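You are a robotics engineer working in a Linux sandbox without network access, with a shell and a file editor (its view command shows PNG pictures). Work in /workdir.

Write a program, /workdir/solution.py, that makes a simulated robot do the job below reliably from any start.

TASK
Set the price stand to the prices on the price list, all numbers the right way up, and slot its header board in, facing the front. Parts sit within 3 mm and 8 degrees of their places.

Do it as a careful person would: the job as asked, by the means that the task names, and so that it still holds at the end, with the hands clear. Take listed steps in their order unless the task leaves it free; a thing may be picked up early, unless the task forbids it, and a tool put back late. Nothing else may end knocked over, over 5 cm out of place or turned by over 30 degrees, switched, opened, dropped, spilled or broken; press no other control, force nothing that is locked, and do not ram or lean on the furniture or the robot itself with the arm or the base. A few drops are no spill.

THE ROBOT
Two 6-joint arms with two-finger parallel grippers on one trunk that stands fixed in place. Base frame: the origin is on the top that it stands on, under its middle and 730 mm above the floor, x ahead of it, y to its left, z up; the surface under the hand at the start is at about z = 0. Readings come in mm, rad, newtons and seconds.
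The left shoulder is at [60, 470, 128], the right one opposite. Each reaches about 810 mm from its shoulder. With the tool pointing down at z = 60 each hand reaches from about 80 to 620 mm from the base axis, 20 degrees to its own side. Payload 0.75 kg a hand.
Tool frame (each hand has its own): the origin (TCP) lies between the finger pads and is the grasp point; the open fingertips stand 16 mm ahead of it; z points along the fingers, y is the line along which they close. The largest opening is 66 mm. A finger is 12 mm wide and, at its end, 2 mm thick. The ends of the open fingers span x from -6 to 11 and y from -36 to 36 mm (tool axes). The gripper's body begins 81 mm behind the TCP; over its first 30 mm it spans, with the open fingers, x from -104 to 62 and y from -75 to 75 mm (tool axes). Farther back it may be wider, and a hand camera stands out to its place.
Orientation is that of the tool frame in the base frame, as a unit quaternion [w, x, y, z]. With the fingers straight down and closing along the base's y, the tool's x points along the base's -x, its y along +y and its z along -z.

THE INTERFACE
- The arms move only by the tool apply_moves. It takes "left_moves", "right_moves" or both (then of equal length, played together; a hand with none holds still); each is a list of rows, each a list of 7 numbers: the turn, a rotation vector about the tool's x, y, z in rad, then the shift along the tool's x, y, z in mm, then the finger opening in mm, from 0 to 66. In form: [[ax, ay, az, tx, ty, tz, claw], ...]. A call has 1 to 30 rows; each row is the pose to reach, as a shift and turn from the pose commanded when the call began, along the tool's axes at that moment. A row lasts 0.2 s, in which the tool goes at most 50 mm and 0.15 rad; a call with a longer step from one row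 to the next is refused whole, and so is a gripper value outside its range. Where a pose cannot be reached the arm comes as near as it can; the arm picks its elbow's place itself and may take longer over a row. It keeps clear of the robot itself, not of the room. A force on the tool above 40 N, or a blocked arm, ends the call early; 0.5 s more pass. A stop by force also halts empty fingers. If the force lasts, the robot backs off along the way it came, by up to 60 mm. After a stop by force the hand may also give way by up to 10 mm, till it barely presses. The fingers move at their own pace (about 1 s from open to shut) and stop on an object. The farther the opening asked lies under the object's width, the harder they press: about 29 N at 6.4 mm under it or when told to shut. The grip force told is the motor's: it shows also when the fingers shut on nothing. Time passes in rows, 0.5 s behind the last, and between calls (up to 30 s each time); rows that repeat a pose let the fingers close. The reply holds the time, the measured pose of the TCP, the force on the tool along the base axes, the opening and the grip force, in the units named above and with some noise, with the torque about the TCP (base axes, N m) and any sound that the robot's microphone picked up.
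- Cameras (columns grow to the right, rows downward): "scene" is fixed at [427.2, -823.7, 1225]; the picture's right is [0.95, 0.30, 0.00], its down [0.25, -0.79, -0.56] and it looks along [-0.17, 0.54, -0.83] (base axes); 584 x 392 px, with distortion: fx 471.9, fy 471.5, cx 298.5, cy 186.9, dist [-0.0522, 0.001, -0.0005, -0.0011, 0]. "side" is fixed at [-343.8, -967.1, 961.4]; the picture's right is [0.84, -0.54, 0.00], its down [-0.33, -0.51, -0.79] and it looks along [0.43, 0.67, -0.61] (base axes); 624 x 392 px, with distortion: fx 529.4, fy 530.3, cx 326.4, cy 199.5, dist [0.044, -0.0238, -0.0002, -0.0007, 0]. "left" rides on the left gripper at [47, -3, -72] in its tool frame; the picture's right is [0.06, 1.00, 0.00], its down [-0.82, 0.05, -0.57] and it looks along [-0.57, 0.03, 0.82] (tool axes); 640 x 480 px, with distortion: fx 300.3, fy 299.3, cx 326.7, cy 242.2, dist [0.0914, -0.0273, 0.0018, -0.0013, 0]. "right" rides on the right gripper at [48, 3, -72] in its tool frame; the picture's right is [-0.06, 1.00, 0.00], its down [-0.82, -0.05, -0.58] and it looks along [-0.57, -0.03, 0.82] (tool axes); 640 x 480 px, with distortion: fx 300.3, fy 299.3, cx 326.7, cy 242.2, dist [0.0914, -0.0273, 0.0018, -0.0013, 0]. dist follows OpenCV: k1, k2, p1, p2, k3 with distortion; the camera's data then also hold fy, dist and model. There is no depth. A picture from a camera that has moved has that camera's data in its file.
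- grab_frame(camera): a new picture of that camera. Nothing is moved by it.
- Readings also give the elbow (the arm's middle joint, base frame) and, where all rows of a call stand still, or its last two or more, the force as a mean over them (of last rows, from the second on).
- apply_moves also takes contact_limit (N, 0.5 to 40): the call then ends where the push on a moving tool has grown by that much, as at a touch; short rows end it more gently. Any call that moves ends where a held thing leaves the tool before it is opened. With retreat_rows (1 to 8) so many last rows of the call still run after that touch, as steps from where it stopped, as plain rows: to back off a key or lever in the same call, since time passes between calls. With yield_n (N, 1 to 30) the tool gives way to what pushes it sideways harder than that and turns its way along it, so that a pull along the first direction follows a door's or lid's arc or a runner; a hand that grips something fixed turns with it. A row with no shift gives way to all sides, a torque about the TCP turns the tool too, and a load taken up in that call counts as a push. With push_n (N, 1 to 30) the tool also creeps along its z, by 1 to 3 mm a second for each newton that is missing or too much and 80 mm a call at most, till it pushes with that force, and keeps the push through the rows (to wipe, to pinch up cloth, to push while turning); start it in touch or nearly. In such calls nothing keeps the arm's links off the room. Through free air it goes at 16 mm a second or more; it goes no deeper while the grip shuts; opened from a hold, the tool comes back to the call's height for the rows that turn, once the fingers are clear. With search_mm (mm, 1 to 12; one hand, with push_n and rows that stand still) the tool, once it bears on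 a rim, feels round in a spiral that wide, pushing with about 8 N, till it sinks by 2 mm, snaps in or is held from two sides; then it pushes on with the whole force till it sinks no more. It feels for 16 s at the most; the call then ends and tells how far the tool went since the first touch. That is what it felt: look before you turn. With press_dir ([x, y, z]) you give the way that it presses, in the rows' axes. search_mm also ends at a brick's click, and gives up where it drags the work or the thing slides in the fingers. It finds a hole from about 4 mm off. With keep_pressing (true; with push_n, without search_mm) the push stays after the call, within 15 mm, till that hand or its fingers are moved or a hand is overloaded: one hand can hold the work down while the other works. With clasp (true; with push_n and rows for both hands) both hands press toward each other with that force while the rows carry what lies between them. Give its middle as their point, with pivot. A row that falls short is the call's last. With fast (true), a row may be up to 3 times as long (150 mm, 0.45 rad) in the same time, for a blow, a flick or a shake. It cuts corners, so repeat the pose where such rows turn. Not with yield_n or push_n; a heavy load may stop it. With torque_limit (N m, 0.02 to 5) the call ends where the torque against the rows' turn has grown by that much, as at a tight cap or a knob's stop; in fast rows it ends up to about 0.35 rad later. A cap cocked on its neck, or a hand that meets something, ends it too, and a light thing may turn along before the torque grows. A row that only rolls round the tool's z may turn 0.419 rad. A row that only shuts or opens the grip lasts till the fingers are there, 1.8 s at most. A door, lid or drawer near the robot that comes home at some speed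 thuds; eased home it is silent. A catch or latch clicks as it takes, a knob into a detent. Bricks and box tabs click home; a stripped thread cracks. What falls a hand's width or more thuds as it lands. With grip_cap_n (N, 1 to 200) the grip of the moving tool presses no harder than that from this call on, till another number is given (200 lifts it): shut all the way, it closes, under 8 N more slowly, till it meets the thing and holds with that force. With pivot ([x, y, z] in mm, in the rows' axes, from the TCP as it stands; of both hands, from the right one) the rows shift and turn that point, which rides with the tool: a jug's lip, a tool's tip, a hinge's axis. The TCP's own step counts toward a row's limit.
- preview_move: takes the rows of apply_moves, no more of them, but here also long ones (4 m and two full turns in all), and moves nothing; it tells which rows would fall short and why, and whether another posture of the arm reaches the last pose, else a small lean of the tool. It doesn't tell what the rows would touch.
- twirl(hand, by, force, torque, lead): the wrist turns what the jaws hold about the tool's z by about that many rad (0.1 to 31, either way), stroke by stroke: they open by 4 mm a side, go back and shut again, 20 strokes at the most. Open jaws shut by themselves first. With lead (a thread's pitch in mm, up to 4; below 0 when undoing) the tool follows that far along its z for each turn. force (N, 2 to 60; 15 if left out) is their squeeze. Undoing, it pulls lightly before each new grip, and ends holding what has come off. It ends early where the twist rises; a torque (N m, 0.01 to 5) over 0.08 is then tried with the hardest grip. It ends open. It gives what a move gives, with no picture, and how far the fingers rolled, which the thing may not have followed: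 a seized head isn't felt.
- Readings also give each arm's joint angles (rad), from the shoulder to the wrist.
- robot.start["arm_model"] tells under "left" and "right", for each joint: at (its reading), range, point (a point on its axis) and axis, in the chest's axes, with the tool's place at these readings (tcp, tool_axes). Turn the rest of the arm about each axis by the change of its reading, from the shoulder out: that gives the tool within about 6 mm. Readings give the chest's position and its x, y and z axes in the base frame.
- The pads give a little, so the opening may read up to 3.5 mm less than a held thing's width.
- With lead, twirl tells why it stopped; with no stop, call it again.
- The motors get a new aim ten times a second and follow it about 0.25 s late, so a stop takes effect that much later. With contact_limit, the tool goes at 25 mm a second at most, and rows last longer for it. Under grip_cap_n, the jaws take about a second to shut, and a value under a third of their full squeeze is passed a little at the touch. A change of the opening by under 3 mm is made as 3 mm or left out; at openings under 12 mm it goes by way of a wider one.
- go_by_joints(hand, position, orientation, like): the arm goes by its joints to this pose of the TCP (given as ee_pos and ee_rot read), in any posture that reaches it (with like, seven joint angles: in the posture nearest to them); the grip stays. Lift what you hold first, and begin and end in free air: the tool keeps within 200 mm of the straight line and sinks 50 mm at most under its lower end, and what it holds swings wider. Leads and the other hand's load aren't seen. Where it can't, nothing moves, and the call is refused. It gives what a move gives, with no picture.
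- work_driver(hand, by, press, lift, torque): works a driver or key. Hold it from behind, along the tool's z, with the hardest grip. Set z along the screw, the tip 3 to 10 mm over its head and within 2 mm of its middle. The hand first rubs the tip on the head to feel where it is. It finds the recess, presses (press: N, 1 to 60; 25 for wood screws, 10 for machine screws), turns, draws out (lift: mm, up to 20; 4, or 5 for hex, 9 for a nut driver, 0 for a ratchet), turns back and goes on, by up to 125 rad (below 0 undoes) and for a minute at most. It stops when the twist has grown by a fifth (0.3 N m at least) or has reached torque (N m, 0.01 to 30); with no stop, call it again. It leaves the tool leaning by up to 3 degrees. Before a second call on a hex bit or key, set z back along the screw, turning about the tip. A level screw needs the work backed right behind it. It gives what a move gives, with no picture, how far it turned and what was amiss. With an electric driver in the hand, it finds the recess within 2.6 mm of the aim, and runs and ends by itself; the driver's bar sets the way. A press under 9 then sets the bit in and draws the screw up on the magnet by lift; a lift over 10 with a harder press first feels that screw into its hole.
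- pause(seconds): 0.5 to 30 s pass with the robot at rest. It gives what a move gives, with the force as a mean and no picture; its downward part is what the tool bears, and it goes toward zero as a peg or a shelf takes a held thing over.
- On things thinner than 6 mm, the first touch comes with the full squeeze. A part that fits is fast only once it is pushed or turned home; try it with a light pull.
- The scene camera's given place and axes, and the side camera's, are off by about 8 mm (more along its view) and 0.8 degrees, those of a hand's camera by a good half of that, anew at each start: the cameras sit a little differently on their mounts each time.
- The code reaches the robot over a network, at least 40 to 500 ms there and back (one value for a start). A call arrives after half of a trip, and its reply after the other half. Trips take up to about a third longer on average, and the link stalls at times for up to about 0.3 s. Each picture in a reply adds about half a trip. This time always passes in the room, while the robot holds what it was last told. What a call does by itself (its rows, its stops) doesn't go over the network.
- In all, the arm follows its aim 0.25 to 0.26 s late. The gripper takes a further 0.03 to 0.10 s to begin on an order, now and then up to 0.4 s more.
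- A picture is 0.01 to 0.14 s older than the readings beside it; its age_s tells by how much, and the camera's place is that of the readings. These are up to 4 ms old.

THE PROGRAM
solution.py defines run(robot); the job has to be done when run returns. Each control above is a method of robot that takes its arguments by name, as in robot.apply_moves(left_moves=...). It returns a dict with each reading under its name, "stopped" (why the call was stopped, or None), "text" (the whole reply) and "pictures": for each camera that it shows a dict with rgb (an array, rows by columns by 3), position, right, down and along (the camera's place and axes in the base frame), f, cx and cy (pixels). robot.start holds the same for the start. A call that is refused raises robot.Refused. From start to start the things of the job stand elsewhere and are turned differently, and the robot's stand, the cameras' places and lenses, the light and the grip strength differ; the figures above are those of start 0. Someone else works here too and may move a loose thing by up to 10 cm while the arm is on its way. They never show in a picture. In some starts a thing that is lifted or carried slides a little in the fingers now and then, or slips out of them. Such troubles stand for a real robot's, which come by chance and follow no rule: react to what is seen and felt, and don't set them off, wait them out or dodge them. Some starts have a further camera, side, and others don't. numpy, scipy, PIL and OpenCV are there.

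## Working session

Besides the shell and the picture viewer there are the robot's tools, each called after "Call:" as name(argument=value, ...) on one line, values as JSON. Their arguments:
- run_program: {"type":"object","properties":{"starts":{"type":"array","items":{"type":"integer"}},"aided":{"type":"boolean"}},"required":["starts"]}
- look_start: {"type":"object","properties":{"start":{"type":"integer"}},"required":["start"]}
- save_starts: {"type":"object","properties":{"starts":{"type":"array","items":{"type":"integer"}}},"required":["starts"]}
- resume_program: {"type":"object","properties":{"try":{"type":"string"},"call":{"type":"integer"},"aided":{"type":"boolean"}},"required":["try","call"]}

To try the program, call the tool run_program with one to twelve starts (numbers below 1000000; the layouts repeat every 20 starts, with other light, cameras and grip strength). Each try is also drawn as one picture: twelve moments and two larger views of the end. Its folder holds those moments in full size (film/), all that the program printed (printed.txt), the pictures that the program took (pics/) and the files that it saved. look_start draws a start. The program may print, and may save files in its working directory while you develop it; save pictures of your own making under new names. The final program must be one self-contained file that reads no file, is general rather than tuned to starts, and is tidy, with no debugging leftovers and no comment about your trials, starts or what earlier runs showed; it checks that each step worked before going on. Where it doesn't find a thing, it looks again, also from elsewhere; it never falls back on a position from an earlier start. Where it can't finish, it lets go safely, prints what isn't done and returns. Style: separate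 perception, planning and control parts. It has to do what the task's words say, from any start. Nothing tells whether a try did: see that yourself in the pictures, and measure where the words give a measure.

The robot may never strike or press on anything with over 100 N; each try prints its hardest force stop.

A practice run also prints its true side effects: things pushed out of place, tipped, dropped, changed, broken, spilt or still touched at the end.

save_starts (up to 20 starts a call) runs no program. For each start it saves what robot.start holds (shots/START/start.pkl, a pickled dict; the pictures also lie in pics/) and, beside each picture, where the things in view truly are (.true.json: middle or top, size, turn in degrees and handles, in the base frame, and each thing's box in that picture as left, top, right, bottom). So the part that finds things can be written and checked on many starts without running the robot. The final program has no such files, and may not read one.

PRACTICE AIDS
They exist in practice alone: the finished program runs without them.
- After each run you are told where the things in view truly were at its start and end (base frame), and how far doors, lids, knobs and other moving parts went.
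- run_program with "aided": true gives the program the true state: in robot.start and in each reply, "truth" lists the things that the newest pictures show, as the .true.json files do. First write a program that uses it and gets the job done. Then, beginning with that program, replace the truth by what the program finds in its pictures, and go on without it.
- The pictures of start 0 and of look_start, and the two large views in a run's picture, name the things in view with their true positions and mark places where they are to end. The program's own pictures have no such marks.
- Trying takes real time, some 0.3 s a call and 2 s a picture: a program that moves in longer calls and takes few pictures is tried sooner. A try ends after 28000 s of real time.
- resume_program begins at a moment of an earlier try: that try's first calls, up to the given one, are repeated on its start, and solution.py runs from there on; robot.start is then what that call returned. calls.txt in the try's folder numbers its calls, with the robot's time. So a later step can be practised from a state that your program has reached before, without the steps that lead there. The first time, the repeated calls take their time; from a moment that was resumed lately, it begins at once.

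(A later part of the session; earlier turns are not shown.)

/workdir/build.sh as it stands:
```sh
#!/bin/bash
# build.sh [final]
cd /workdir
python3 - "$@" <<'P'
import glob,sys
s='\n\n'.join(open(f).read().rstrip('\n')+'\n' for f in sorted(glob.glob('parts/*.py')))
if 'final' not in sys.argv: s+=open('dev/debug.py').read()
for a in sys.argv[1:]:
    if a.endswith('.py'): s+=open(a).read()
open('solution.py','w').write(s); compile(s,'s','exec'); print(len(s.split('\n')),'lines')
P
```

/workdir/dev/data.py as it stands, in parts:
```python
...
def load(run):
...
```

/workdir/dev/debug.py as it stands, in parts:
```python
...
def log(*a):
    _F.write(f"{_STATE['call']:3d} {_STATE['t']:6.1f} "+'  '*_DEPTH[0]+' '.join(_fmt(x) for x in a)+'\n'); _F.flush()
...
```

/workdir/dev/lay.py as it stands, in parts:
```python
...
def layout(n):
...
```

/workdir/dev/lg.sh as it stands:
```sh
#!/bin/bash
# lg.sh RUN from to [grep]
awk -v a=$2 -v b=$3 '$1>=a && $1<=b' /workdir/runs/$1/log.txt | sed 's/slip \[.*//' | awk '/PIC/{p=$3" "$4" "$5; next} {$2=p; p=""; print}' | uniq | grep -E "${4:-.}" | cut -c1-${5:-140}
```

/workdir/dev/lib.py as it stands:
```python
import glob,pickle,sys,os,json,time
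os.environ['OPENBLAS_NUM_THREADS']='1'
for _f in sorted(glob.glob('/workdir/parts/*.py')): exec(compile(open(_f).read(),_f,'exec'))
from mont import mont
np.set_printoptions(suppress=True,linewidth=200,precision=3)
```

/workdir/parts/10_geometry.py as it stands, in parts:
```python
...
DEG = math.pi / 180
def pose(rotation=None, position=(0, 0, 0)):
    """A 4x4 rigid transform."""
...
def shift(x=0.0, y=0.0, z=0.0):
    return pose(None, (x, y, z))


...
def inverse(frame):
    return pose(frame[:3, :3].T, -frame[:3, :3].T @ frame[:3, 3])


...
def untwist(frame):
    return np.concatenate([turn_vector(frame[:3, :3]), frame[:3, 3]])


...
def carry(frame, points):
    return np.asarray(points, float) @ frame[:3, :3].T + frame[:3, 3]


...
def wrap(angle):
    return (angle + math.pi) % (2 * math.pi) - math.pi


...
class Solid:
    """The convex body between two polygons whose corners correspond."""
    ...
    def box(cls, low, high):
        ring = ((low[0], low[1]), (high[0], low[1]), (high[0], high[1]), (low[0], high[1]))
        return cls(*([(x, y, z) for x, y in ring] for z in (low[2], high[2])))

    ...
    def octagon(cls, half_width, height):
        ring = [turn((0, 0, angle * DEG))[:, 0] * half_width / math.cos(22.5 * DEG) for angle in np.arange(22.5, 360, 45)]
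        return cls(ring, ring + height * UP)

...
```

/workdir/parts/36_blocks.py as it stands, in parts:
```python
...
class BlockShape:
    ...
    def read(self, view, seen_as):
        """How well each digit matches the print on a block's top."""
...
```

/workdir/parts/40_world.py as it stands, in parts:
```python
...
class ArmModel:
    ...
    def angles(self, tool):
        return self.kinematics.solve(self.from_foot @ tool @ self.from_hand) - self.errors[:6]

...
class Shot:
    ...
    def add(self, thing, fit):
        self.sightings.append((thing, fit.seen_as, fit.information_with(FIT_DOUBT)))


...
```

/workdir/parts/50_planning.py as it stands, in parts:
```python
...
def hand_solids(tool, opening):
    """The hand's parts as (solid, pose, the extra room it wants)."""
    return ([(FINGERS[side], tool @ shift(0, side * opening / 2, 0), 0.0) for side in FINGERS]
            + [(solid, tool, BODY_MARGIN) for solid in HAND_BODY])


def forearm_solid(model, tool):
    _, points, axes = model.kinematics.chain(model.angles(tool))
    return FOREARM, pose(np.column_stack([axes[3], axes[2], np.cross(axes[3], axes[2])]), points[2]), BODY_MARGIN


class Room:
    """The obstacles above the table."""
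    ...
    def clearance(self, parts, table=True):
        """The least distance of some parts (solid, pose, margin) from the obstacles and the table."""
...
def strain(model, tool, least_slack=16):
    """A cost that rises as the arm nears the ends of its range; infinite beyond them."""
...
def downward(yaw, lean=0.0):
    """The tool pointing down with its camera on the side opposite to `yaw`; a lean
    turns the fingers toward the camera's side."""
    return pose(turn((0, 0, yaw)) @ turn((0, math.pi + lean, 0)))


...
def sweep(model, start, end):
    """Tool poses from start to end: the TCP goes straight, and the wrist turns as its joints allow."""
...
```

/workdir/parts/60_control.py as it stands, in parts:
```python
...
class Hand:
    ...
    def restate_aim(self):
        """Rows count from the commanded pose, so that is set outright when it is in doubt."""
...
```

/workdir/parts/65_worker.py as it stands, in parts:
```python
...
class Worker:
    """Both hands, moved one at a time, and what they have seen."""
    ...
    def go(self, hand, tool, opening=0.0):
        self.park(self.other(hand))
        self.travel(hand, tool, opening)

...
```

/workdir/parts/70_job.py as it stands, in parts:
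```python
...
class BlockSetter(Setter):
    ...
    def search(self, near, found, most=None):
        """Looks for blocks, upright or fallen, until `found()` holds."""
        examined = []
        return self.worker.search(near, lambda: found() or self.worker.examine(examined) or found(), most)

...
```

```bash
cd /workdir && dev/lg.sh 019_start400 44 56 . 170; echo; dev/lg.sh 019_start402 58 70 . 170
```

```text
45  . follow l P(291.5,-111.7,90.6 yaw101.7 tilt157.6) err [1.4, 1.8, -4.3] 0.62 F [0.0, -2.0, -5.0] w 28.90
46 PIC 14 left sees price stand header board 9
46  < insert = None
46  block track 3 Fit(85/86 P(1.1,-57.4,126.7 yaw96.2 tilt123.0)) [0.4, 0.1, 0.0, -0.7, -0.3, -0.5] 0.98
46  < block_in_hole [1 2] = True
46  < choose = [<8 P(393.5,70.8,-0.0 yaw-100.7 tilt0.0)> [2 2] T(G(L P(-3.4,0.0,28.2 yaw180.0 tilt150.0) o42.0 c0.81) o29.0 c2.13 via None)] cpu1.8
46  > take <8 P(393.5,70.8,-0.0 yaw-100.7 tilt0.0)> G(L P(-3.4,0.0,28.2 yaw180.0 tilt150.0) o42.0 c0.81)
47  . follow l P(394.2,74.1,72.2 yaw79.3 tilt150.0) err [0.1, 0.9, -1.6] 0.40 F [1.0, -1.0, 3.0] w 42.00
48 PIC 15 left sees price stand 0 8 6
49  . follow l P(393.7,74.3,58.3 yaw79.4 tilt150.0) err [1.9, 0.5, -0.5] 0.38 F [0.0, -1.0, 3.0] w 42.00
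50  . steer l P(393.7,74.3,48.3 yaw79.4 tilt150.0) err [-1.3, 0.9, -1.9] 0.91 F [1.0, 0.0, 5.0] w 42.00
51  . steer l P(393.8,74.2,28.3 yaw79.4 tilt150.0) err [-0.0, -0.2, -1.8] 0.96 F [2.0, -1.0, 4.0] w 42.00
53  . follow l P(392.3,74.8,49.6 yaw79.8 tilt150.4) err [-1.6, 0.2, -2.9] 0.69 F [0.0, 0.0, -5.0] w 21.00
53  < take = None
53  > insert left [2 2]
54  . follow l P(339.4,-101.5,90.0 yaw102.2 tilt150.4) err [-2.4, 0.3, -3.0] 0.23 F [-0.0, -2.0, 4.0] w 21.00
55 PIC 16 left sees price stand header board
55  block track 8 Fit(72/74 P(1.6,-22.6,98.6 yaw99.3 tilt114.0)) [-0.5, 1.2, -0.5, -1.0, -0.2, 0.4] 0.90
55  < measure_load left = True P(9.6,-0.2,22.3 yaw-178.9 tilt149.2)
55  !!! Setback the block didn't go in
55  > put_aside left
55  > set_down left P(152.0,-96.0,0.0 yaw-78.9 tilt0.0)
56  !!! FORCED 8 P(188.1,-95.9,107.2 yaw102.2 tilt150.0)
56  !!! Dropped
56  > search [188.1, -95.9, 14.0] function 5
56  > look_at [188.1, -95.9, 14.0] [-0.0, -0.0, -1.0] 250

58  !!! FORCED 6 P(298.2,-47.5,60.4 yaw99.7 tilt173.0)
58  !!! Dropped
58  > search [298.2, -47.5, 14.0] function 5
58  > look_at [298.2, -47.5, 14.0] [-0.0, -0.0, -1.0] 250
59  . follow l P(285.0,400.0,210.0 yaw90.0 tilt180.0) err [0.5, 0.6, 0.8] 0.39 F [-1.0, -1.0, -5.0] w 20.80
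60  . follow r P(300.4,-27.4,183.1 yaw-90.0 tilt170.0) err [0.4, -0.5, -2.7] 0.21 F [-8.0, -18.0, -7.0] w 65.90
61 PIC 17 right sees price stand 8 4 3 0 2 5
61  < look_at = True cpu1.3
61  < suspects = [[376.1, 56.3, 70.0]]
61  > look_at [376.1, 56.3, 70.0] [0.6, 0.0, -0.8] 170
62  . follow r P(285.0,-400.0,210.0 yaw-90.0 tilt180.0) err [-0.4, 1.9, 0.6] 0.25 F [6.0, 4.0, 4.0] w 65.90
63  REMARK heard: thud
63  . follow l P(341.2,34.2,158.4 yaw120.0 tilt154.5) err [-1.3, 0.5, -1.2] 0.36 F [-5.0, 13.0, -3.0] w 65.90
64 PIC 18 left sees price stand 0
64  < look_at = True
64  > look_at [376.1, 56.3, 70.0] [-0.3, 0.5, -0.8] 170
65  . follow l P(376.3,57.1,167.6 yaw-90.0 tilt175.0) err [0.4, -0.9, -1.0] 0.19 F [-9.0, 12.0, -4.0] w 65.90
66 PIC 19 left sees price stand 8 4 3 0
66  < look_at = True cpu1.3
66  > look_at [376.1, 56.3, 70.0] [-0.3, -0.5, -0.8] 170
67  . follow l P(389.0,116.5,145.7 yaw-60.0 tilt145.2) err [1.0, 0.4, -1.3] 0.66 F [10.0, -7.0, -0.0] w 65.90
68 PIC 20 left sees price stand 2 8 4
68  < look_at = True cpu1.2
68  < map_stray [376.1, 56.3, 70.0] 3 = None <header board P(533.0,-223.8,7.8 yaw-57.9 tilt1.1)> cpu2.0
68  > look_at [290.0, 0.0, 15.0] [-0.0, -0.0, -1.0] 250
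69  . follow l P(291.4,23.0,189.0 yaw-90.0 tilt170.0) err [-0.2, 0.6, -1.7] 0.27 F [-4.0, 7.0, -3.0] w 65.90
70 PIC 21 left sees price stand 8 4 3 2 5
70  < look_at = True cpu1.4
70  < suspects = []
70  > look_at [290.0, -190.0, 15.0] [-0.0, -0.0, -1.0] 250
```

```bash
cd /workdir && dev/lg.sh 019_start401 175 215 'suspects|stray|choose|!!!|REMARK|> |steer' 190; echo; dev/lg.sh 019_start408 338 352 'suspects|stray|choose|!!!|REMARK|> |steer|follow' 190
```

```text
175  !!! FORCED 0 P(288.6,54.3,48.9 yaw-4.7 tilt173.3)
175  !!! Dropped
175  > search [288.6, 54.3, 14.0] function 5
175  > look_at [288.6, 54.3, 14.0] [-0.0, -0.0, -1.0] 250
178  < suspects = [[264.5, 55.0, 40.0] [257.3, -34.9, 58.0]]
178  > look_at [264.5, 55.0, 40.0] [0.6, 0.0, -0.8] 170
180  > look_at [264.5, 55.0, 40.0] [-0.3, 0.5, -0.8] 170
183  > look_at [264.5, 55.0, 40.0] [-0.3, -0.5, -0.8] 170
185  < map_stray [264.5, 55.0, 40.0] 3 = None <0 P(344.3,226.2,0.0 yaw179.8 tilt0.0)> cpu1.8
185  > look_at [257.3, -34.9, 58.0] [0.6, 0.0, -0.8] 170
187  > look_at [257.3, -34.9, 58.0] [-0.3, 0.5, -0.8] 170
189  > look_at [257.3, -34.9, 58.0] [-0.3, -0.5, -0.8] 170
191  < map_stray [257.3, -34.9, 58.0] 3 = None <0 P(344.2,226.3,0.0 yaw179.8 tilt0.0)> cpu2.2
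191  > look_at [290.0, 0.0, 15.0] [-0.0, -0.0, -1.0] 250
193  < suspects = [[257.8, -39.4, 58.0]]
193  > look_at [290.0, 190.0, 15.0] [-0.0, -0.0, -1.0] 250
195  < suspects = []
195  > look_at [450.0, 0.0, 15.0] [-0.0, -0.0, -1.0] 250
197  < suspects = [[269.7, 9.2, 48.0] [273.9, 54.7, 40.0]]
197  > look_at [269.7, 9.2, 48.0] [0.6, 0.0, -0.8] 170
199  > look_at [269.7, 9.2, 48.0] [-0.3, 0.5, -0.8] 170
201  > look_at [269.7, 9.2, 48.0] [-0.3, -0.5, -0.8] 170
203  < map_stray [269.7, 9.2, 48.0] 3 = None <0 P(344.2,226.4,0.0 yaw179.8 tilt0.0)> cpu1.6
203  > look_at [120.0, 0.0, 15.0] [-0.0, -0.0, -1.0] 250
205  < suspects = []
205  < choose = [<0 P(241.3,-292.3,0.0 yaw-68.9 tilt0.0)> [1 0] T(G(R P(-0.9,0.0,29.2 yaw-0.0 tilt172.5) o42.0 c0.09) o29.0 c1.29 via None)] cpu1.3
205  > take <0 P(241.3,-292.3,0.0 yaw-68.9 tilt0.0)> G(R P(-0.9,0.0,29.2 yaw-0.0 tilt172.5) o42.0 c0.09)
208  REMARK heard: thud
211  . steer r P(240.7,-291.5,49.6 yaw-69.3 tilt172.5) err [-0.2, 0.4, -0.3] 0.61 F [2.0, -0.0, 4.0] w 41.90
212  . steer r P(240.7,-291.5,29.6 yaw-69.3 tilt172.5) err [-0.7, 1.3, 0.9] 0.17 F [-0.0, 1.0, 4.0] w 41.90
214  > insert right [1 0]

338  . follow r P(338.8,-119.1,88.0 yaw-93.9 tilt165.1) err [-0.3, -1.1, -0.4] 0.24 F [-1.0, -0.0, 2.0] w 20.80
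340  . follow r P(338.8,-119.5,74.7 yaw-93.6 tilt165.2) err [-1.4, -0.1, -0.4] 0.23 F [1.0, -1.0, 3.0] w 20.80
341  . steer r P(338.7,-119.5,64.7 yaw-93.6 tilt165.2) err [0.4, 0.4, -0.8] 0.22 F [-0.0, 1.0, 4.0] w 20.80
342  . steer r P(338.7,-119.5,54.7 yaw-93.6 tilt165.2) err [-0.0, 0.3, 0.1] 0.33 F [-2.0, -1.0, 5.0] w 20.80
343  . steer r P(338.6,-119.2,51.7 yaw-93.5 tilt165.4) err [-0.0, -0.0, 2.9] 0.26 F [2.0, 5.0, 10.0] w 20.80
345  . follow r P(338.4,-119.0,100.0 yaw-93.6 tilt165.4) err [1.2, -0.4, 1.7] 0.29 F [0.0, 0.0, -6.0] w 28.70
346  < choose = [<0 P(313.9,277.0,-0.0 yaw-27.3 tilt0.0)> [2 0] T(G(L P(2.4,0.0,29.0 yaw180.0 tilt180.0) o42.0 c0.04) o34.0 c0.74 via P(184.0,32.0,0.0 yaw180.0 tilt0.0))]
346  > take <0 P(313.9,277.0,-0.0 yaw-27.3 tilt0.0)> G(L P(2.4,0.0,29.0 yaw180.0 tilt180.0) o42.0 c0.04)
347  . follow r P(285.0,-400.0,210.0 yaw-90.0 tilt180.0) err [1.2, 2.4, 2.6] 0.08 F [5.0, 3.0, 2.0] w 28.70
348  REMARK heard: thud
348  . follow l P(316.0,275.9,73.0 yaw152.7 tilt180.0) err [-1.7, -0.3, -1.2] 0.11 F [-7.0, 5.0, -2.0] w 41.90
350  . follow l P(316.1,275.9,59.0 yaw152.8 tilt179.9) err [-0.3, -1.7, 0.5] 0.33 F [1.0, -1.0, 4.0] w 41.90
351  . steer l P(316.1,275.9,49.0 yaw152.8 tilt179.9) err [0.7, 1.3, -0.1] 0.43 F [1.0, -2.0, 4.0] w 41.90
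352  . steer l P(316.0,275.9,29.0 yaw152.8 tilt179.9) err [0.8, 0.7, -0.7] 0.44 F [2.0, 1.0, 5.0] w 41.90
```

```bash
cd /workdir && dev/lg.sh 019_start400 322 354 'choose|!!!|REMARK|> |steer|follow' 330 | cut -c1-330; python3 - <<'E'
import pickle,numpy as np
c=pickle.load(open('/workdir/runs/019_start400/calls.pkl','rb'))['calls']
for i in (49,50,51,52): r=c[i][2]; print(i+1,r.get('left_ee_pos'),r.get('left_gripper_width'))
for i in list(range(332,350)):
    r=c[i][2]
    if 'right_ee_pos' in r: print(i+1,c[i][0],r['right_ee_pos'],r['right_joint angles'])
c=pickle.load(open('/workdir/runs/019_start408/calls.pkl','rb'))['calls']
print([(i+1,c[i][2].get('left_gripper_width')) for i in (165,170,340,346,347)])
E
dev/lg.sh 019_start408 166 348 'follow l' | tail -3
```

```text
323  . follow r P(183.7,-192.8,54.2 yaw90.0 tilt179.5) err [0.3, -0.2, -1.5] 0.08 F [-0.0, 0.0, -6.0] w 21.00
323  > insert right [0 1]
325  . follow r P(250.1,-152.7,76.3 yaw-78.2 tilt179.6) err [-0.8, -0.4, -1.6] 0.37 F [-5.0, -6.0, -1.0] w 21.00
327  . follow r P(250.5,-153.5,60.7 yaw-77.8 tilt178.8) err [0.5, 0.5, -1.8] 0.28 F [-1.0, 1.0, 2.0] w 21.00
328  . steer r P(250.3,-153.6,50.7 yaw-77.8 tilt178.8) err [0.4, -0.1, -0.2] 0.17 F [2.0, 1.0, 3.0] w 21.00
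329  . steer r P(250.3,-153.6,40.7 yaw-77.8 tilt178.8) err [-0.1, -0.5, -0.2] 0.11 F [1.0, 1.0, 3.0] w 21.00
330  . steer r P(250.2,-154.0,37.7 yaw-77.8 tilt178.7) err [-0.1, -0.1, 0.4] 0.02 F [1.0, -0.0, 5.0] w 21.00
332  . follow r P(250.5,-153.7,81.8 yaw-77.8 tilt178.6) err [-0.2, 0.4, -1.1] 0.39 F [-0.0, 0.0, -6.0] w 28.90
333  < choose = [<2 P(178.2,-422.6,0.0 yaw-116.4 tilt0.0)> [1 1] T(G(R P(-3.8,0.0,28.6 yaw-0.0 tilt172.5) o42.0 c0.17) o29.0 c0.58 via None)]
333  > take <2 P(178.2,-422.6,0.0 yaw-116.4 tilt0.0)> G(R P(-3.8,0.0,28.6 yaw-0.0 tilt172.5) o42.0 c0.17)
334  REMARK right hand out of reach, approached as far as the arm can: row 15 (row 15: the arm would meet the robot's body; short by 6.0 mm and 0.017 rad)
334  . follow r P(179.9,-419.1,72.6 yaw-116.4 tilt172.5) err [3.5, 7.6, -0.9] 1.24 F [4.0, 6.0, 0.0] w 42.00
336  REMARK right hand out of reach, approached as far as the arm can: row 2 (row 2: the arm would meet the robot's body; short by 5.0 mm and 0.017 rad)
336  . follow r P(179.9,-419.1,58.6 yaw-116.5 tilt172.4) err [3.9, 7.4, 10.7] 1.36 F [1.0, 2.0, 5.0] w 41.90
337  REMARK right hand out of reach, approached as far as the arm can: row 1 (row 1: the arm would meet the robot's body; short by 7.0 mm and 0.0 rad)
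337  . steer r P(179.9,-419.1,48.6 yaw-116.5 tilt172.4) err [3.8, 7.4, 20.4] 1.27 F [2.0, 2.0, 6.0] w 41.90
338  REMARK right hand out of reach, approached as far as the arm can: row 1 (row 1: the arm would meet the robot's body; short by 12.0 mm and 0.0 rad)
338  . steer r P(179.9,-419.1,28.6 yaw-116.5 tilt172.4) err [3.8, 7.4, 40.4] 1.27 F [0.0, 2.0, 5.0] w 41.90
339  REMARK right hand out of reach, approached as far as the arm can: row 1 (row 1: the arm would meet the robot's body; short by 11.0 mm and 0.0 rad)
339  . steer r P(179.9,-419.1,28.6 yaw-116.5 tilt172.4) err [3.8, 7.4, 40.4] 1.27 F [1.0, 2.0, 4.0] w 41.90
341  . follow r P(183.5,-411.6,114.1 yaw-115.4 tilt173.1) err [35.9, 34.0, 95.4] 0.59 F [0.0, -2.0, -5.0] w 42.00
341  !!! Setback the block wasn't gripped
341  > search [219.4, -377.6, 14.0] function 5
341  > look_at [219.4, -377.6, 14.0] [-0.0, -0.0, -1.0] 250
342  . follow r P(229.0,-355.4,175.0 yaw-120.0 tilt170.0) err [32.7, 33.7, 97.2] 1.00 F [2.0, -2.0, 4.0] w 66.00
343  > look_at [290.0, -380.0, 15.0] [-0.0, -0.0, -1.0] 250
344  . follow r P(299.5,-357.8,176.0 yaw-120.0 tilt170.0) err [33.5, 39.2, 90.9] 1.28 F [7.0, 6.0, 3.0] w 66.00
345  > look_at [120.0, -380.0, 15.0] [-0.0, -0.0, -1.0] 250
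346  REMARK right hand out of reach, approached as far as the arm can: row 3 (row 3: joint 5 at its end (1 is at the shoulder); short by 8.0 mm and 0.0 rad)
346  . follow r P(129.5,-357.8,176.0 yaw-120.0 tilt170.0) err [231.6, 68.7, 180.8] 1.47 F [-9.0, -7.0, -10.0] w 66.00
347  > look_at [290.0, -190.0, 15.0] [-0.0, -0.0, -1.0] 250
348  REMARK right hand out of reach, approached as far as the arm can: row 1 (row 1: joint 5 at its end (1 is at the shoulder); short by 42.0 mm and 0.0 rad)
348  . follow r P(299.5,-167.8,176.0 yaw-120.0 tilt170.0) err [62.9, -120.4, 182.0] 1.54 F [-9.0, -5.0, -10.0] w 66.00
349  > look_at [120.0, -190.0, 15.0] [-0.0, -0.0, -1.0] 250
350  REMARK right hand out of reach, approached as far as the arm can: row 1 (row 1: joint 5 at its end (1 is at the shoulder); short by 36.0 mm and 0.0 rad)
350  . follow r P(129.5,-167.8,176.0 yaw-120.0 tilt170.0) err [234.0, -119.6, 181.9] 2.02 F [1.0, 1.0, 0.0] w 66.00
351  < choose = [<0 P(107.5,130.4,-0.0 yaw11.4 tilt0.0)> [1 0] T(G(R P(-0.0,-0.5,29.1 yaw-90.0 tilt165.0) o42.0 c1.13) o34.0 c2.05 via None)]
351  > take <0 P(107.5,130.4,-0.0 yaw11.4 tilt0.0)> G(R P(-0.0,-0.5,29.1 yaw-90.0 tilt165.0) o42.0 c1.13)
352  REMARK right hand out of reach, approached as far as the arm can: row 1 (row 1: joint 5 at its end (1 is at the shoulder); short by 38.0 mm and 0.0 rad)
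353  . follow r P(107.7,129.9,73.1 yaw-78.6 tilt165.0) err [245.6, -326.7, 194.6] 35.64 F [0.0, 0.0, 2.0] w 42.00
354  !!! Setback the block has gone
354  > search [352.9, -197.0, 14.0] function 5
354  > look_at [352.9, -197.0, 14.0] [-0.0, -0.0, -1.0] 250
50 [387.8, 75.2, 41.0] 42.0
51 [388.7, 73.8, 21.3] 42.0
52 [387.2, 74.5, 19.4] 21.0
53 [386.2, 75.1, 41.3] 21.0
334 apply_moves [187.2, -403.8, 68.9] [0.536, -0.534, 0.0, 2.623, -0.044, 1.134, -0.508]
336 apply_moves [188.0, -403.5, 66.9] [0.532, -0.529, 0.0, 2.627, -0.044, 1.121, -0.511]
337 apply_moves [187.9, -403.5, 66.6] [0.532, -0.527, 0.0, 2.628, -0.044, 1.121, -0.511]
338 apply_moves [187.9, -403.5, 66.6] [0.532, -0.527, 0.0, 2.628, -0.044, 1.121, -0.511]
339 apply_moves [187.9, -403.5, 66.6] [0.532, -0.527, 0.0, 2.628, -0.044, 1.121, -0.511]
340 apply_moves [187.9, -403.5, 66.6] [0.532, -0.527, 0.0, 2.628, -0.044, 1.119, -0.511]
341 apply_moves [222.8, -370.4, 207.4] [0.585, -0.51, 0.0, 2.122, -0.033, 1.602, -0.496]
342 apply_moves [264.3, -315.9, 269.8] [0.672, -0.244, 0.0, 1.702, -0.033, 1.822, -0.349]
344 apply_moves [336.3, -312.8, 264.3] [0.548, -0.038, 0.0, 1.503, -0.051, 1.82, -0.48]
346 apply_moves [364.5, -284.9, 354.2] [0.571, 0.199, 0.0, 0.88, -0.056, 2.192, -0.489]
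348 apply_moves [365.9, -284.0, 355.4] [0.572, 0.209, 0.0, 0.859, -0.056, 2.201, -0.489]
350 apply_moves [367.1, -283.2, 355.3] [0.572, 0.209, 0.0, 0.859, -0.056, 2.196, -0.496]
[(166, 20.8), (171, 20.8), (341, 20.8), (347, 20.8), (348, 41.9)]
168  . follow l P(285.0,400.0,210.0 yaw90.0 tilt180.0) err [-0.9, -1.2, 1.8] 0.28 F [0.0, -2.0, -4.0] w 20.80
348  . follow l P(316.0,275.9,73.0 yaw152.7 tilt180.0) err [-1.7, -0.3, -1.2] 0.11 F [-7.0, 5.0, -2.0] w 41.90
```

```bash
cd /workdir && python3 - <<'E'
import pickle,numpy as np
c=pickle.load(open('/workdir/runs/019_start400/calls.pkl','rb'))['calls']
print(list(c[333][2])); print(c[333][2]['text'])
E
cat > dev/p_prev.py <<'E'

def _run(robot):
    W=Worker(robot); rng=np.random.default_rng(1); rec=[]
    for h in W.hands: h.restate_aim()
    h=W.hands[0]; W.go(h,shift(300,-250,120)@downward(math.pi/2),42); K=h.kinematics
    for n in range(900):
        while True:
            c=np.array([60,-470,0]) if n%3 else np.zeros(3); a=rng.uniform(-.3,1.7) if n%3 else rng.uniform(-1.2,1.0); r=rng.uniform(110,230) if n%3 else rng.uniform(80,200)
            p=c+(r*math.cos(a),r*math.sin(a),rng.choice([28,28,70,120])); tool=shift(*p)@downward(rng.uniform(-3.14,3.14),rng.normal(0,.35))
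            if strain(h.model,tool,6)<math.inf and Room([]).clearance(hand_solids(tool,42))>-12: break
        mid=shift(80*math.cos(a),80*math.sin(a),20)@tool
        rows=[[*untwist(inverse(h.aim)@t).tolist(),42.0] for t in sweep(h.model,h.aim,mid)[::-4][::-1]+[tool]]
        try: r=robot._r.preview_move(right_moves=rows); rec.append((tool,len(rows),{k:v for k,v in r.items() if k!='pictures'}))
        except robot.Refused as e: log('refused',str(e))
    _pk.dump(rec,open('prev.pkl','wb'))
E
./build.sh dev/p_prev.py
```

```text
['stopped', 'text', 'time_s', 'left_ee_pos', 'left_ee_rot', 'left_force', 'left_wrist_torque', 'left_gripper_width', 'left_grasp_force', 'left_joint angles', 'left_elbow', 'right_ee_pos', 'right_ee_rot', 'right_force', 'right_wrist_torque', 'right_gripper_width', 'right_grasp_force', 'right_joint angles', 'right_elbow', 'right hand out of reach, approached as far as the arm can', "right joints allow a turn about the tool's z of", 'chest position', 'chest axes', 'truth']
time_s: 761.0
left_ee_pos: [286.2, 405.5, 210.2]
left_ee_rot: [-0.021, 0.704, 0.709, 0.023]
left_force: [-4.7, 0.9, -3.0]
left_wrist_torque: [-0.01, -0.08, 0.09]
left_gripper_width: 0.0
left_grasp_force: 18.4
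left_joint angles: [0.328, -0.398, 0.0, 2.028, -0.061, 1.529, -1.234]
left_elbow: [2.1, 490.0, 428.0]
right_ee_pos: [187.2, -403.8, 68.9]
right_ee_rot: [-0.04, -0.507, 0.861, -0.02]
right_force: [4.2, 5.8, 0.4]
right_wrist_torque: [-0.05, -0.03, -0.16]
right_gripper_width: 42.0
right_grasp_force: 0.2
right_joint angles: [0.536, -0.534, 0.0, 2.623, -0.044, 1.134, -0.508]
right_elbow: [-27.1, -521.9, 416.9]
right hand out of reach, approached as far as the arm can: row 15 (row 15: the arm would meet the robot's body; short by 6.0 mm and 0.017 rad)
right joints allow a turn about the tool's z of: [1.222, 0.0]
chest position: [-0.0, -0.2, 128.0]
chest axes: [[1.0, 0.0, 0.0], [0.0, 1.0, 0.0], [0.0, 0.0, 1.0]]
2735 lines
```

Call:
run_program(starts=[400], aided=true)

```text
start 400: the program ran to its end; ended at 87 s after 906 calls; force stops 0; side effects: none; picture: runs/020_start400/film.png
truly, at the start (base frame, mm): price stand middle [329.0, -97.0, 28.0], turned -78.0 degrees; number two block middle [184.0, -419.0, 16.0], turned -116.0 degrees; number seven block middle [298.0, -343.0, 16.0], turned 0.0 degrees; number zero block middle [335.0, -399.0, 16.0], turned -75.0 degrees; number three block middle [402.0, 139.0, 16.0], turned -47.0 degrees; number two block middle [151.0, -19.0, 16.0], turned 171.0 degrees; number zero block middle [130.0, -197.0, 16.0], turned 35.0 degrees; number eight block middle [393.0, 73.0, 16.0], turned -100.0 degrees; number six block middle [281.0, 70.0, 16.0], turned 38.0 degrees; number zero block middle [109.0, 132.0, 16.0], turned 12.0 degrees; number one block middle [170.0, -329.0, 16.0], turned 18.0 degrees; number zero block middle [455.0, 97.0, 16.0], turned -162.0 degrees; number eight block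 middle [223.0, -277.0, 16.0], turned -74.0 degrees; number zero block middle [362.0, -324.0, 16.0], turned -123.0 degrees; header board middle [449.0, -383.0, 39.0], turned -95.0 degrees; matcha bonbon middle [356.0, -511.0, 14.0], turned -90.0 degrees
truly, at the end (base frame, mm): price stand middle [329.0, -97.0, 28.0], turned -78.0 degrees; number two block middle [184.0, -419.0, 16.0], turned -116.0 degrees; number seven block middle [298.0, -343.0, 16.0], turned 0.0 degrees; number three block middle [402.0, 139.0, 16.0], turned -47.0 degrees; number two block middle [151.0, -19.0, 16.0], turned 171.0 degrees; number zero block middle [130.0, -197.0, 16.0], turned 35.0 degrees; number eight block middle [393.0, 73.0, 16.0], turned -100.0 degrees; number six block middle [281.0, 70.0, 16.0], turned 38.0 degrees; number zero block middle [109.0, 132.0, 16.0], turned 12.0 degrees; number one block middle [170.0, -329.0, 16.0], turned 18.0 degrees; number zero block middle [455.0, 97.0, 16.0], turned -162.0 degrees; number eight block middle [223.0, -277.0, 16.0], turned -74.0 degrees; number zero block middle [362.0, -324.0, 16.0], turned -123.0 degrees; header board middle [449.0, -383.0, 39.0], turned -95.0 degrees; number nine block middle [345.0, -265.0, 16.0], turned -89.0 degrees; header holder middle [449.0, -383.0, 9.0], turned -95.0 degrees
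```

```bash
cd /workdir && python3 - <<'E'
import pickle,numpy as np,re,collections
R=pickle.load(open('/workdir/runs/020_start400/prev.pkl','rb')); print(len(R),list(R[0][2]))
C=collections.Counter(re.sub(r'[-\d.]+','#',r['text'])[:420] for _,_,r in R)
for k,v in C.most_common(8): print(v,k)
E
```

```text
900 ['stopped', 'text', 'every row is in reach', 'truth']
684 every row is in reach
48 right hand would fall short: row # (row #: the arm would meet the robot's body; short by # mm and # rad; no clear posture reaches the last pose from here; it does with the tool turned by [#, #, #] rad about the base axes)
45 right hand would fall short: row #, # (row #: joint # at its end (# is at the shoulder); short by # mm and # rad; another posture of the arm reaches the last pose)
44 right hand would fall short: row # (row #: the arm would meet the robot's body; short by # mm and # rad; no clear posture reaches the last pose from here)
22 right hand would fall short: row # (row #: the arm is stretched; short by # mm and # rad; another posture of the arm reaches the last pose)
18 right hand would fall short: row #, #, # (row #: joint # at its end (# is at the shoulder); short by # mm and # rad; another posture of the arm reaches the last pose)
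10 right hand would fall short: row #, # (row #: the arm is stretched; short by # mm and # rad; another posture of the arm reaches the last pose)
9 right hand would fall short: row # (row #: joint # at its end (# is at the shoulder); short by # mm and # rad; another posture of the arm reaches the last pose)
```

```bash
cd /workdir/dev && cat > t36.py <<'E'
from lay import *
import re
R=pickle.load(open('/workdir/runs/020_start400/prev.pkl','rb')); S,M,s,T=layout(0); m=M[0]
D=[]
for tool,n,r in R:
    t=r['text']
    if 'every row' in t: D.append((tool,0,0))
    elif "robot's body" in t and f'row {n}:' in t: D.append((tool,1,float(re.search(r'short by ([\d.]+)',t).group(1))))
if __name__=='__main__':
  print(m.kinematics.limits)
  for name,sel in (('base',lambda t:t[1,3]<-260),('trunk',lambda t:t[1,3]>-260)):
    X=np.array([(Room([]).clearance(hand_solids(t,42),table=False),Room([]).clearance([forearm_solid(m,t)]),m.angles(t)[2],b,s) for t,b,s in D if sel(t)])
    print(name,len(X),X[:,3].sum())
    for lo,hi in ((-13,-6),(-6,0),(0,5),(5,10),(10,15),(15,24),(24,26)):
        k=(X[:,0]>=lo)&(X[:,0]<hi); print('  ',lo,hi,k.sum(),X[k,3].sum())
    for t,b,s in D:
        if sel(t) and b and Room([]).clearance(hand_solids(t,42),table=False)>(6 if name=='base' else 0):
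            c=(60,-470,0) if name=='base' else (0,0,0)
            print(t[:3,3].round(),'axis in tool',carry(inverse(t),np.add(c,(0,0,120))).round(),'lean',round(math.asin(-t[2,0])/DEG),'short',s,[round(Room([]).clearance([p],table=False)) for p in hand_solids(t,42)+[forearm_solid(m,t)]],m.angles(t)[1:3].round(2))
E
python3 t36.py
```

```text
[[-3.054  3.055]
 [-3.19  -0.153]
 [-0.161  2.911]
 [-3.054  3.054]
 [-1.833  2.198]
 [-3.053  3.055]]
base 496 91.0
   -13 -6 43 28.0
   -6 0 48 31.0
   0 5 39 20.0
   5 10 41 8.0
   10 15 36 2.0
   15 24 49 2.0
   24 26 240 0.0
[ 197. -476.   28.] axis in tool [124. -84. -70.] lean -11 short 21.0 [8, 25, 8, 16, 25, 25, 25] [-1.73  2.49]
[ 143. -363.   70.] axis in tool [ 95. 108.  -9.] lean -26 short 9.0 [25, 18, 21, 25, 25, 25, 25] [-1.69  2.35]
[ 189. -510.   28.] axis in tool [116.  80. -83.] lean -5 short 19.0 [25, 7, 6, 11, 25, 16, 25] [-1.82  2.54]
[ 178. -402.   70.] axis in tool [-101.  103.    4.] lean 32 short 6.0 [25, 19, 25, 25, 23, 25, 25] [-1.6  2.3]
[ 133. -363.   28.] axis in tool [155. -35.  -7.] lean -34 short 4.0 [8, 10, 25, 25, 25, 25, 25] [-1.4  2.3]
[ 183. -386.   28.] axis in tool [134. -96. -60.] lean -15 short 4.0 [13, 25, 15, 23, 25, 25, 25] [-1.64  2.43]
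[ 183. -462.   70.] axis in tool [ 97. -91. -10.] lean -25 short 16.0 [13, 25, 14, 25, 25, 25, 25] [-1.74  2.37]
trunk 280 1.0
   -13 -6 30 0.0
   -6 0 33 1.0
   0 5 11 0.0
   5 10 21 0.0
   10 15 19 0.0
   15 24 26 0.0
   24 26 140 0.0
```

```bash
cd /workdir/dev && cat > t37.py <<'E'
from t36 import *
c=pickle.load(open('/workdir/runs/019_start400/calls.pkl','rb'))['calls']; r=c[336][2]; w,x,y,z=r['right_ee_rot']
t0=pose(Rotation.from_quat([x,y,z,w]).as_matrix(),r['right_ee_pos']); print([round(Room([]).clearance([p],table=False)) for p in hand_solids(t0,42)],carry(inverse(t0),(60,-470,120)))
D=[d for d in D if d[0][1,3]<-260]+[(t0,1,0)]; b=np.array([d[1] for d in D])>0
for R1,H1,R2,H2 in [(78,85,60,170),(90,85,60,170),(100,85,60,170),(100,110,60,170),(95,110,60,170),(90,130,60,170),(90,85,75,170),(90,85,75,220),(100,85,75,170),(85,170,60,170),(90,170,60,170),(105,85,60,170),(110,75,60,170),(100,95,70,170)]:
    room=Room([],[(Solid.octagon(*s),shift(60,-470,0)) for s in ((106,9),(R1,H1),(R2,H2))]); room.AMPLE=60
    cl=np.array([room.clearance(hand_solids(d[0],42),table=False) for d in D])
    print(R1,H1,R2,H2,'missed',(b&(cl>1)).sum(),np.sort(cl[b])[-4:].round(),'false',(~b&(cl<=1)).sum(),'false at full',(~b&(cl<=cl[b].max())).sum())
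for p in [(0,0,0),(0,0,-40),(20,0,-40),(10,0,-20),(10,0,-60),(30,0,-60)]:
    d=np.array([norm(carry(t,p)[:2]-(60,-470)) for t,_,_ in D]); print(p,np.sort(d[b])[-4:].round(),(~b&(d<=d[b].max())).sum())
near=[]
for n in range(20):
    S,M,s,T=layout(n); near+=[(round(min(math.dist(t.place[:2,3],(60,y)) for y in(-470,470))),n) for t in S.blocks]
print(sorted(near)[:10])
E
python3 t37.py
```

```text
[25, 25, 25, 16, 25, 25] [124.263  79.869 -42.566]
78 85 60 170 missed 31 [13. 16. 18. 19.] false 38 false at full 145
90 85 60 170 missed 21 [ 8.  9.  9. 17.] false 44 false at full 155
100 85 60 170 missed 6 [4. 6. 8. 9.] false 56 false at full 124
100 110 60 170 missed 3 [-2.  1.  3.  6.] false 92 false at full 135
95 110 60 170 missed 4 [3. 6. 8. 8.] false 81 false at full 127
90 130 60 170 missed 5 [3. 6. 8. 8.] false 93 false at full 136
90 85 75 170 missed 9 [8. 8. 9. 9.] false 82 false at full 142
90 85 75 220 missed 9 [7. 8. 8. 9.] false 109 false at full 162
100 85 75 170 missed 5 [4. 5. 6. 8.] false 92 false at full 149
85 170 60 170 missed 3 [ 1.  8.  9. 13.] false 102 false at full 185
90 170 60 170 missed 3 [-2.  5.  8.  8.] false 125 false at full 177
105 85 60 170 missed 3 [-1.  2.  5.  6.] false 63 false at full 106
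110 75 60 170 missed 1 [-4. -3.  0.  4.] false 52 false at full 71
100 95 70 170 missed 3 [-0.  1.  7.  8.] false 98 false at full 148
(0, 0, 0) [182. 188. 195. 199.] 274
(0, 0, -40) [172. 177. 181. 186.] 200
(20, 0, -40) [176. 179. 187. 196.] 277
(10, 0, -20) [180. 185. 187. 196.] 261
(10, 0, -60) [173. 175. 176. 182.] 187
(30, 0, -60) [178. 178. 190. 197.] 271
[(134, 0), (152, 4), (174, 3), (179, 0), (187, 19), (189, 5), (195, 17), (196, 14), (200, 6), (203, 2)]
```

```bash
cd /workdir/dev && cat > t37.py <<'E'
from t36 import *
c=pickle.load(open('/workdir/runs/019_start400/calls.pkl','rb'))['calls']; r=c[336][2]; w,x,y,z=r['right_ee_rot']
t0=pose(Rotation.from_quat([x,y,z,w]).as_matrix(),r['right_ee_pos'])
D=[d for d in D if d[0][1,3]<-260 and norm(d[0][:2,3]-(60,-470))<205]+[(t0,1,0)]; b=np.array([d[1] for d in D])>0; sh=np.array([d[2] for d in D])
P=np.array([np.vstack([carry(p,s.wire) for s,p,_ in hand_solids(t,42)]) for t,_,_ in D])-(60,-470,0)
mg=np.concatenate([[m_]*len(s.wire) for s,p,m_ in hand_solids(t0,42)])
part=np.concatenate([[k]*len(s.wire) for k,(s,p,m_) in enumerate(hand_solids(t0,42))])
rad=norm(P[...,:2],axis=-1)
print('least radius of free poses by height')
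for lo in range(0,260,15):
    k=(P[...,2]>=lo)&(P[...,2]<lo+15)&~b[:,None]
    print(lo,[int(rad[k&(part==j)].min()) if (k&(part==j)).any() else None for j in range(6)])
print('t0',[(int(rad[-1][part==j].min()),int(P[-1][part==j][rad[-1][part==j].argmin(),2])) for j in range(6)])
E
python3 t37.py
```

```text
least radius of free poses by height
0 [129, 118, None, 179, None, None]
15 [122, 111, None, 175, 204, None]
30 [118, 111, 112, 174, 196, None]
45 [111, 111, 108, 110, 184, 163]
60 [107, 108, 106, 104, 175, 152]
75 [100, 103, 84, 89, 169, 149]
90 [89, 89, 73, 74, 77, 91]
105 [81, 81, 73, 73, 64, 83]
120 [71, 75, 59, 69, 55, 76]
135 [61, 65, 58, 66, 58, 70]
150 [51, 53, 57, 64, 62, 64]
165 [42, 45, 31, 59, 24, 54]
180 [47, 56, 23, 57, 21, 44]
195 [None, None, 21, 61, 25, 33]
210 [None, None, 20, 61, 24, 23]
225 [None, None, 20, 88, 21, 12]
240 [None, None, None, 103, 22, 7]
255 [None, None, None, None, 38, 30]
t0 [(141, 134), (95, 135), (98, 137), (90, 143), (165, 158), (95, 181)]
```

```bash
cd /workdir/dev && cat > t38.py <<'E'
from t36 import *
c=pickle.load(open('/workdir/runs/019_start400/calls.pkl','rb'))['calls']; r=c[336][2]; w,x,y,z=r['right_ee_rot']
t0=pose(Rotation.from_quat([x,y,z,w]).as_matrix(),r['right_ee_pos'])
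def f(t):
    d=t[:2,3]-(60,-470); return np.array([norm(d),math.atan2(d[1],d[0])/DEG,t[2,3],wrap(math.atan2(t[1,0],t[0,0])-math.atan2(d[1],d[0]))/DEG,math.asin(-t[2,0])/DEG]).round()
print(f(t0),m.angles(t0))
for t,b,s in sorted(D,key=lambda d:abs(f(d[0])[3])):
    v=f(t)
    if v[0]<160 and abs(v[3])>105 and v[2]<100 and abs(v[4])<25: print(v,b,s,m.angles(t)[1:3].round(2))
E
python3 t38.py
```

```text
[ 144.   27.   67. -146.   -5.] [ 0.532 -1.902  2.433 -0.042  1.117 -0.512]
[ 135.   85.   70. -113.  -14.] 1 11.0 [-1.89  2.43]
[ 156.   -1.   70. -114.  -14.] 0 0 [-1.8   2.37]
[126.   5.  70. 116. -18.] 1 14.0 [-1.87  2.43]
[154.  88.  28. 116. -10.] 1 4.0 [-1.72  2.48]
[ 157.   44.   70. -118.   18.] 1 5.0 [-1.98  2.5 ]
[ 137.  -14.   70. -119.   -3.] 1 14.0 [-1.99  2.47]
[ 151.   42.   70. -120.   12.] 1 9.0 [-2.01  2.49]
[135.  12.  28. 121. -13.] 1 21.0 [-1.75  2.51]
[148.   7.  28. 122.  -2.] 1 14.0 [-1.82  2.54]
[ 151.   12.   70. -122.  -19.] 0 0 [-1.75  2.35]
[121.  19.  70. 123. -23.] 1 26.0 [-1.8   2.41]
[149.  21.  70. 123.   6.] 1 5.0 [-2.01  2.48]
[130.  94.  70. 127.  -8.] 1 13.0 [-1.96  2.46]
[118.  61.  28. 127. -19.] 1 37.0 [-1.72  2.51]
[ 130.   89.   28. -129.  -14.] 1 28.0 [-1.75  2.51]
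[139. -12.  28. 130.  -0.] 1 29.0 [-1.87  2.57]
[ 119.   24.   70. -130.  -13.] 1 31.0 [-1.93  2.45]
[ 132.   70.   70. -130.  -13.] 1 6.0 [-1.87  2.42]
[ 138.   23.   28. -131.    3.] 1 36.0 [-1.91  2.59]
[155.  42.  28. 132.  -2.] 1 16.0 [-1.78  2.51]
[158. -15.  28. 133.  -3.] 1 9.0 [-1.76  2.49]
[123.  59.  28. 135. -18.] 1 31.0 [-1.7   2.49]
[ 140.   52.   28. -136.    8.] 1 32.0 [-1.95  2.62]
[ 153.   44.   70. -137.    3.] 0 0 [-1.97  2.46]
[138.  52.  28. 139.   6.] 1 34.0 [-1.94  2.61]
[ 113.   -3.   28. -140.   -5.] 1 43.0 [-1.93  2.61]
[149.  34.  28. 140. -15.] 1 4.0 [-1.64  2.43]
[ 150.   91.   70. -140.  -22.] 0 0 [-1.67  2.3 ]
[133.  -8.  28. 141.   4.] 1 37.0 [-1.95  2.62]
[137.  -3.  28. 142. -11.] 1 21.0 [-1.73  2.49]
[134.  35.  28. 143.  -7.] 1 23.0 [-1.8   2.53]
[ 136.   54.   70. -143.    8.] 1 9.0 [-2.12  2.54]
[ 155.   80.   28. -143.  -21.] 0 0 [-1.52  2.35]
[ 157.   49.   28. -143.  -15.] 0 0 [-1.61  2.4 ]
[ 136.  -17.   28. -144.   -5.] 1 19.0 [-1.82  2.54]
[ 135.   24.   28. -144.  -23.] 1 11.0 [-1.56  2.4 ]
[117. -14.  70. 145.  -3.] 1 29.0 [-2.07  2.51]
[ 116.   78.   28. -146.  -11.] 1 32.0 [-1.81  2.54]
[ 148.   84.   70. -147.  -12.] 0 0 [-1.79  2.36]
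[ 145.    5.   28. -148.    6.] 1 20.0 [-1.93  2.6 ]
[ 150.    8.   70. -149.  -11.] 0 0 [-1.8   2.36]
[118.  65.  28. 150. -23.] 1 22.0 [-1.61  2.44]
[149.  -4.  28. 153. -10.] 0 0 [-1.69  2.46]
[128.  -9.  70. 155.   5.] 1 17.0 [-2.14  2.54]
[ 115.   97.   28. -159.  -12.] 1 27.0 [-1.78  2.53]
[ 129.   89.   28. -160.  -17.] 1 6.0 [-1.66  2.45]
[ 148.  -11.   28. -162.    6.] 0 0 [-1.92  2.6 ]
[ 123.   31.   28. -163.   -1.] 1 27.0 [-1.94  2.61]
[124.  25.  28. 163. -13.] 1 9.0 [-1.73  2.49]
[145.   7.  28. 163. -22.] 0 0 [-1.52  2.35]
[ 134.   74.   70. -163.  -11.] 0 0 [-1.85  2.4 ]
[ 137.   59.   28. -164.  -19.] 0 0 [-1.59  2.4 ]
[ 116.   12.   28. -166.  -24.] 1 17.0 [-1.58  2.42]
[115.  36.  70. 169. -16.] 1 20.0 [-1.85  2.41]
[119.  22.  28. 173. -14.] 1 6.0 [-1.73  2.5 ]
[ 112.   86.   28. -175.  -16.] 1 13.0 [-1.73  2.5 ]
[158.  73.  70. 175.   0.] 0 0 [-1.93  2.43]
[157.  43.  70. 176. -10.] 0 0 [-1.78  2.34]
[ 148.    5.   70. -178.   12.] 0 0 [-2.16  2.56]
```

```bash
cd /workdir/dev && cat > t39.py <<'E'
exec(open('t37.py').read().split("print('least")[0])
T=[t for t,_,_ in D]
def cl(solids,parts):
    room=Room([],[(s,shift(60,-470,0)) for s in solids]); room.AMPLE=60
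    return np.array([room.clearance(parts(t),table=False) for t in T])
base=cl([Solid.octagon(106,75),Solid.octagon(60,170)],lambda t:hand_solids(t,42))
print('base only',(b&(base>1)).sum(),np.sort(base[b])[-8:].round(),(~b&(base<=1)).sum(),b.sum(),(~b).sum())
res=[]
for x1 in (50,62,72):
  for y in (65,75,85):
    for z0,z1 in((-115,-68),(-115,-30),(-115,-5)):
      for R,H in ((45,170),(60,170),(50,250)):
        hull=Solid.box((-30,-y,z0),(x1,y,z1)); c=np.minimum(base,cl([Solid.octagon(R,H)],lambda t:[(hull,t,0)]))
        res.append(((b&(c>1)).sum()*15+(~b&(c<=1)).sum(),(b&(c>1)).sum(),x1,y,z1,R,H,c[-1].round()))
for r in sorted(res)[:6]: print([float(x) for x in r])
for k in np.flatnonzero(b&(base>-3)): t=T[k]; print(t[:3,3].round(),carry(inverse(t),(60,-470,120)).round(),base[k].round(),sh[k])
E
python3 t39.py
```

```text
base only 2 [-3. -2. -2. -1. -1.  1.  4.  8.] 40 92 302
[63.0, 1.0, 62.0, 85.0, -68.0, 60.0, 170.0, 0.0]
[63.0, 1.0, 72.0, 65.0, -68.0, 60.0, 170.0, -4.0]
[64.0, 1.0, 72.0, 75.0, -68.0, 60.0, 170.0, -6.0]
[70.0, 1.0, 72.0, 85.0, -68.0, 60.0, 170.0, -9.0]
[70.0, 2.0, 50.0, 65.0, -68.0, 45.0, 170.0, 8.0]
[70.0, 2.0, 50.0, 65.0, -68.0, 60.0, 170.0, 8.0]
[ 143. -363.   70.] [ 95. 108.  -9.] -2.0 9.0
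[ 133. -363.   28.] [155. -35.  -7.] 4.0 4.0
[  66. -316.   28.] [  84. -138.  -78.] -1.0 4.0
[ 183. -386.   28.] [134. -96. -60.] -1.0 4.0
[ 171. -426.   28.] [137. -15. -61.] -3.0 6.0
[ 183. -415.   28.] [136.  79. -42.] 1.0 11.0
[ 164. -358.   28.] [-61. 150. -74.] -2.0 11.0
[ 188. -404.   67.] [124.  80. -43.] 8.0 0.0
```

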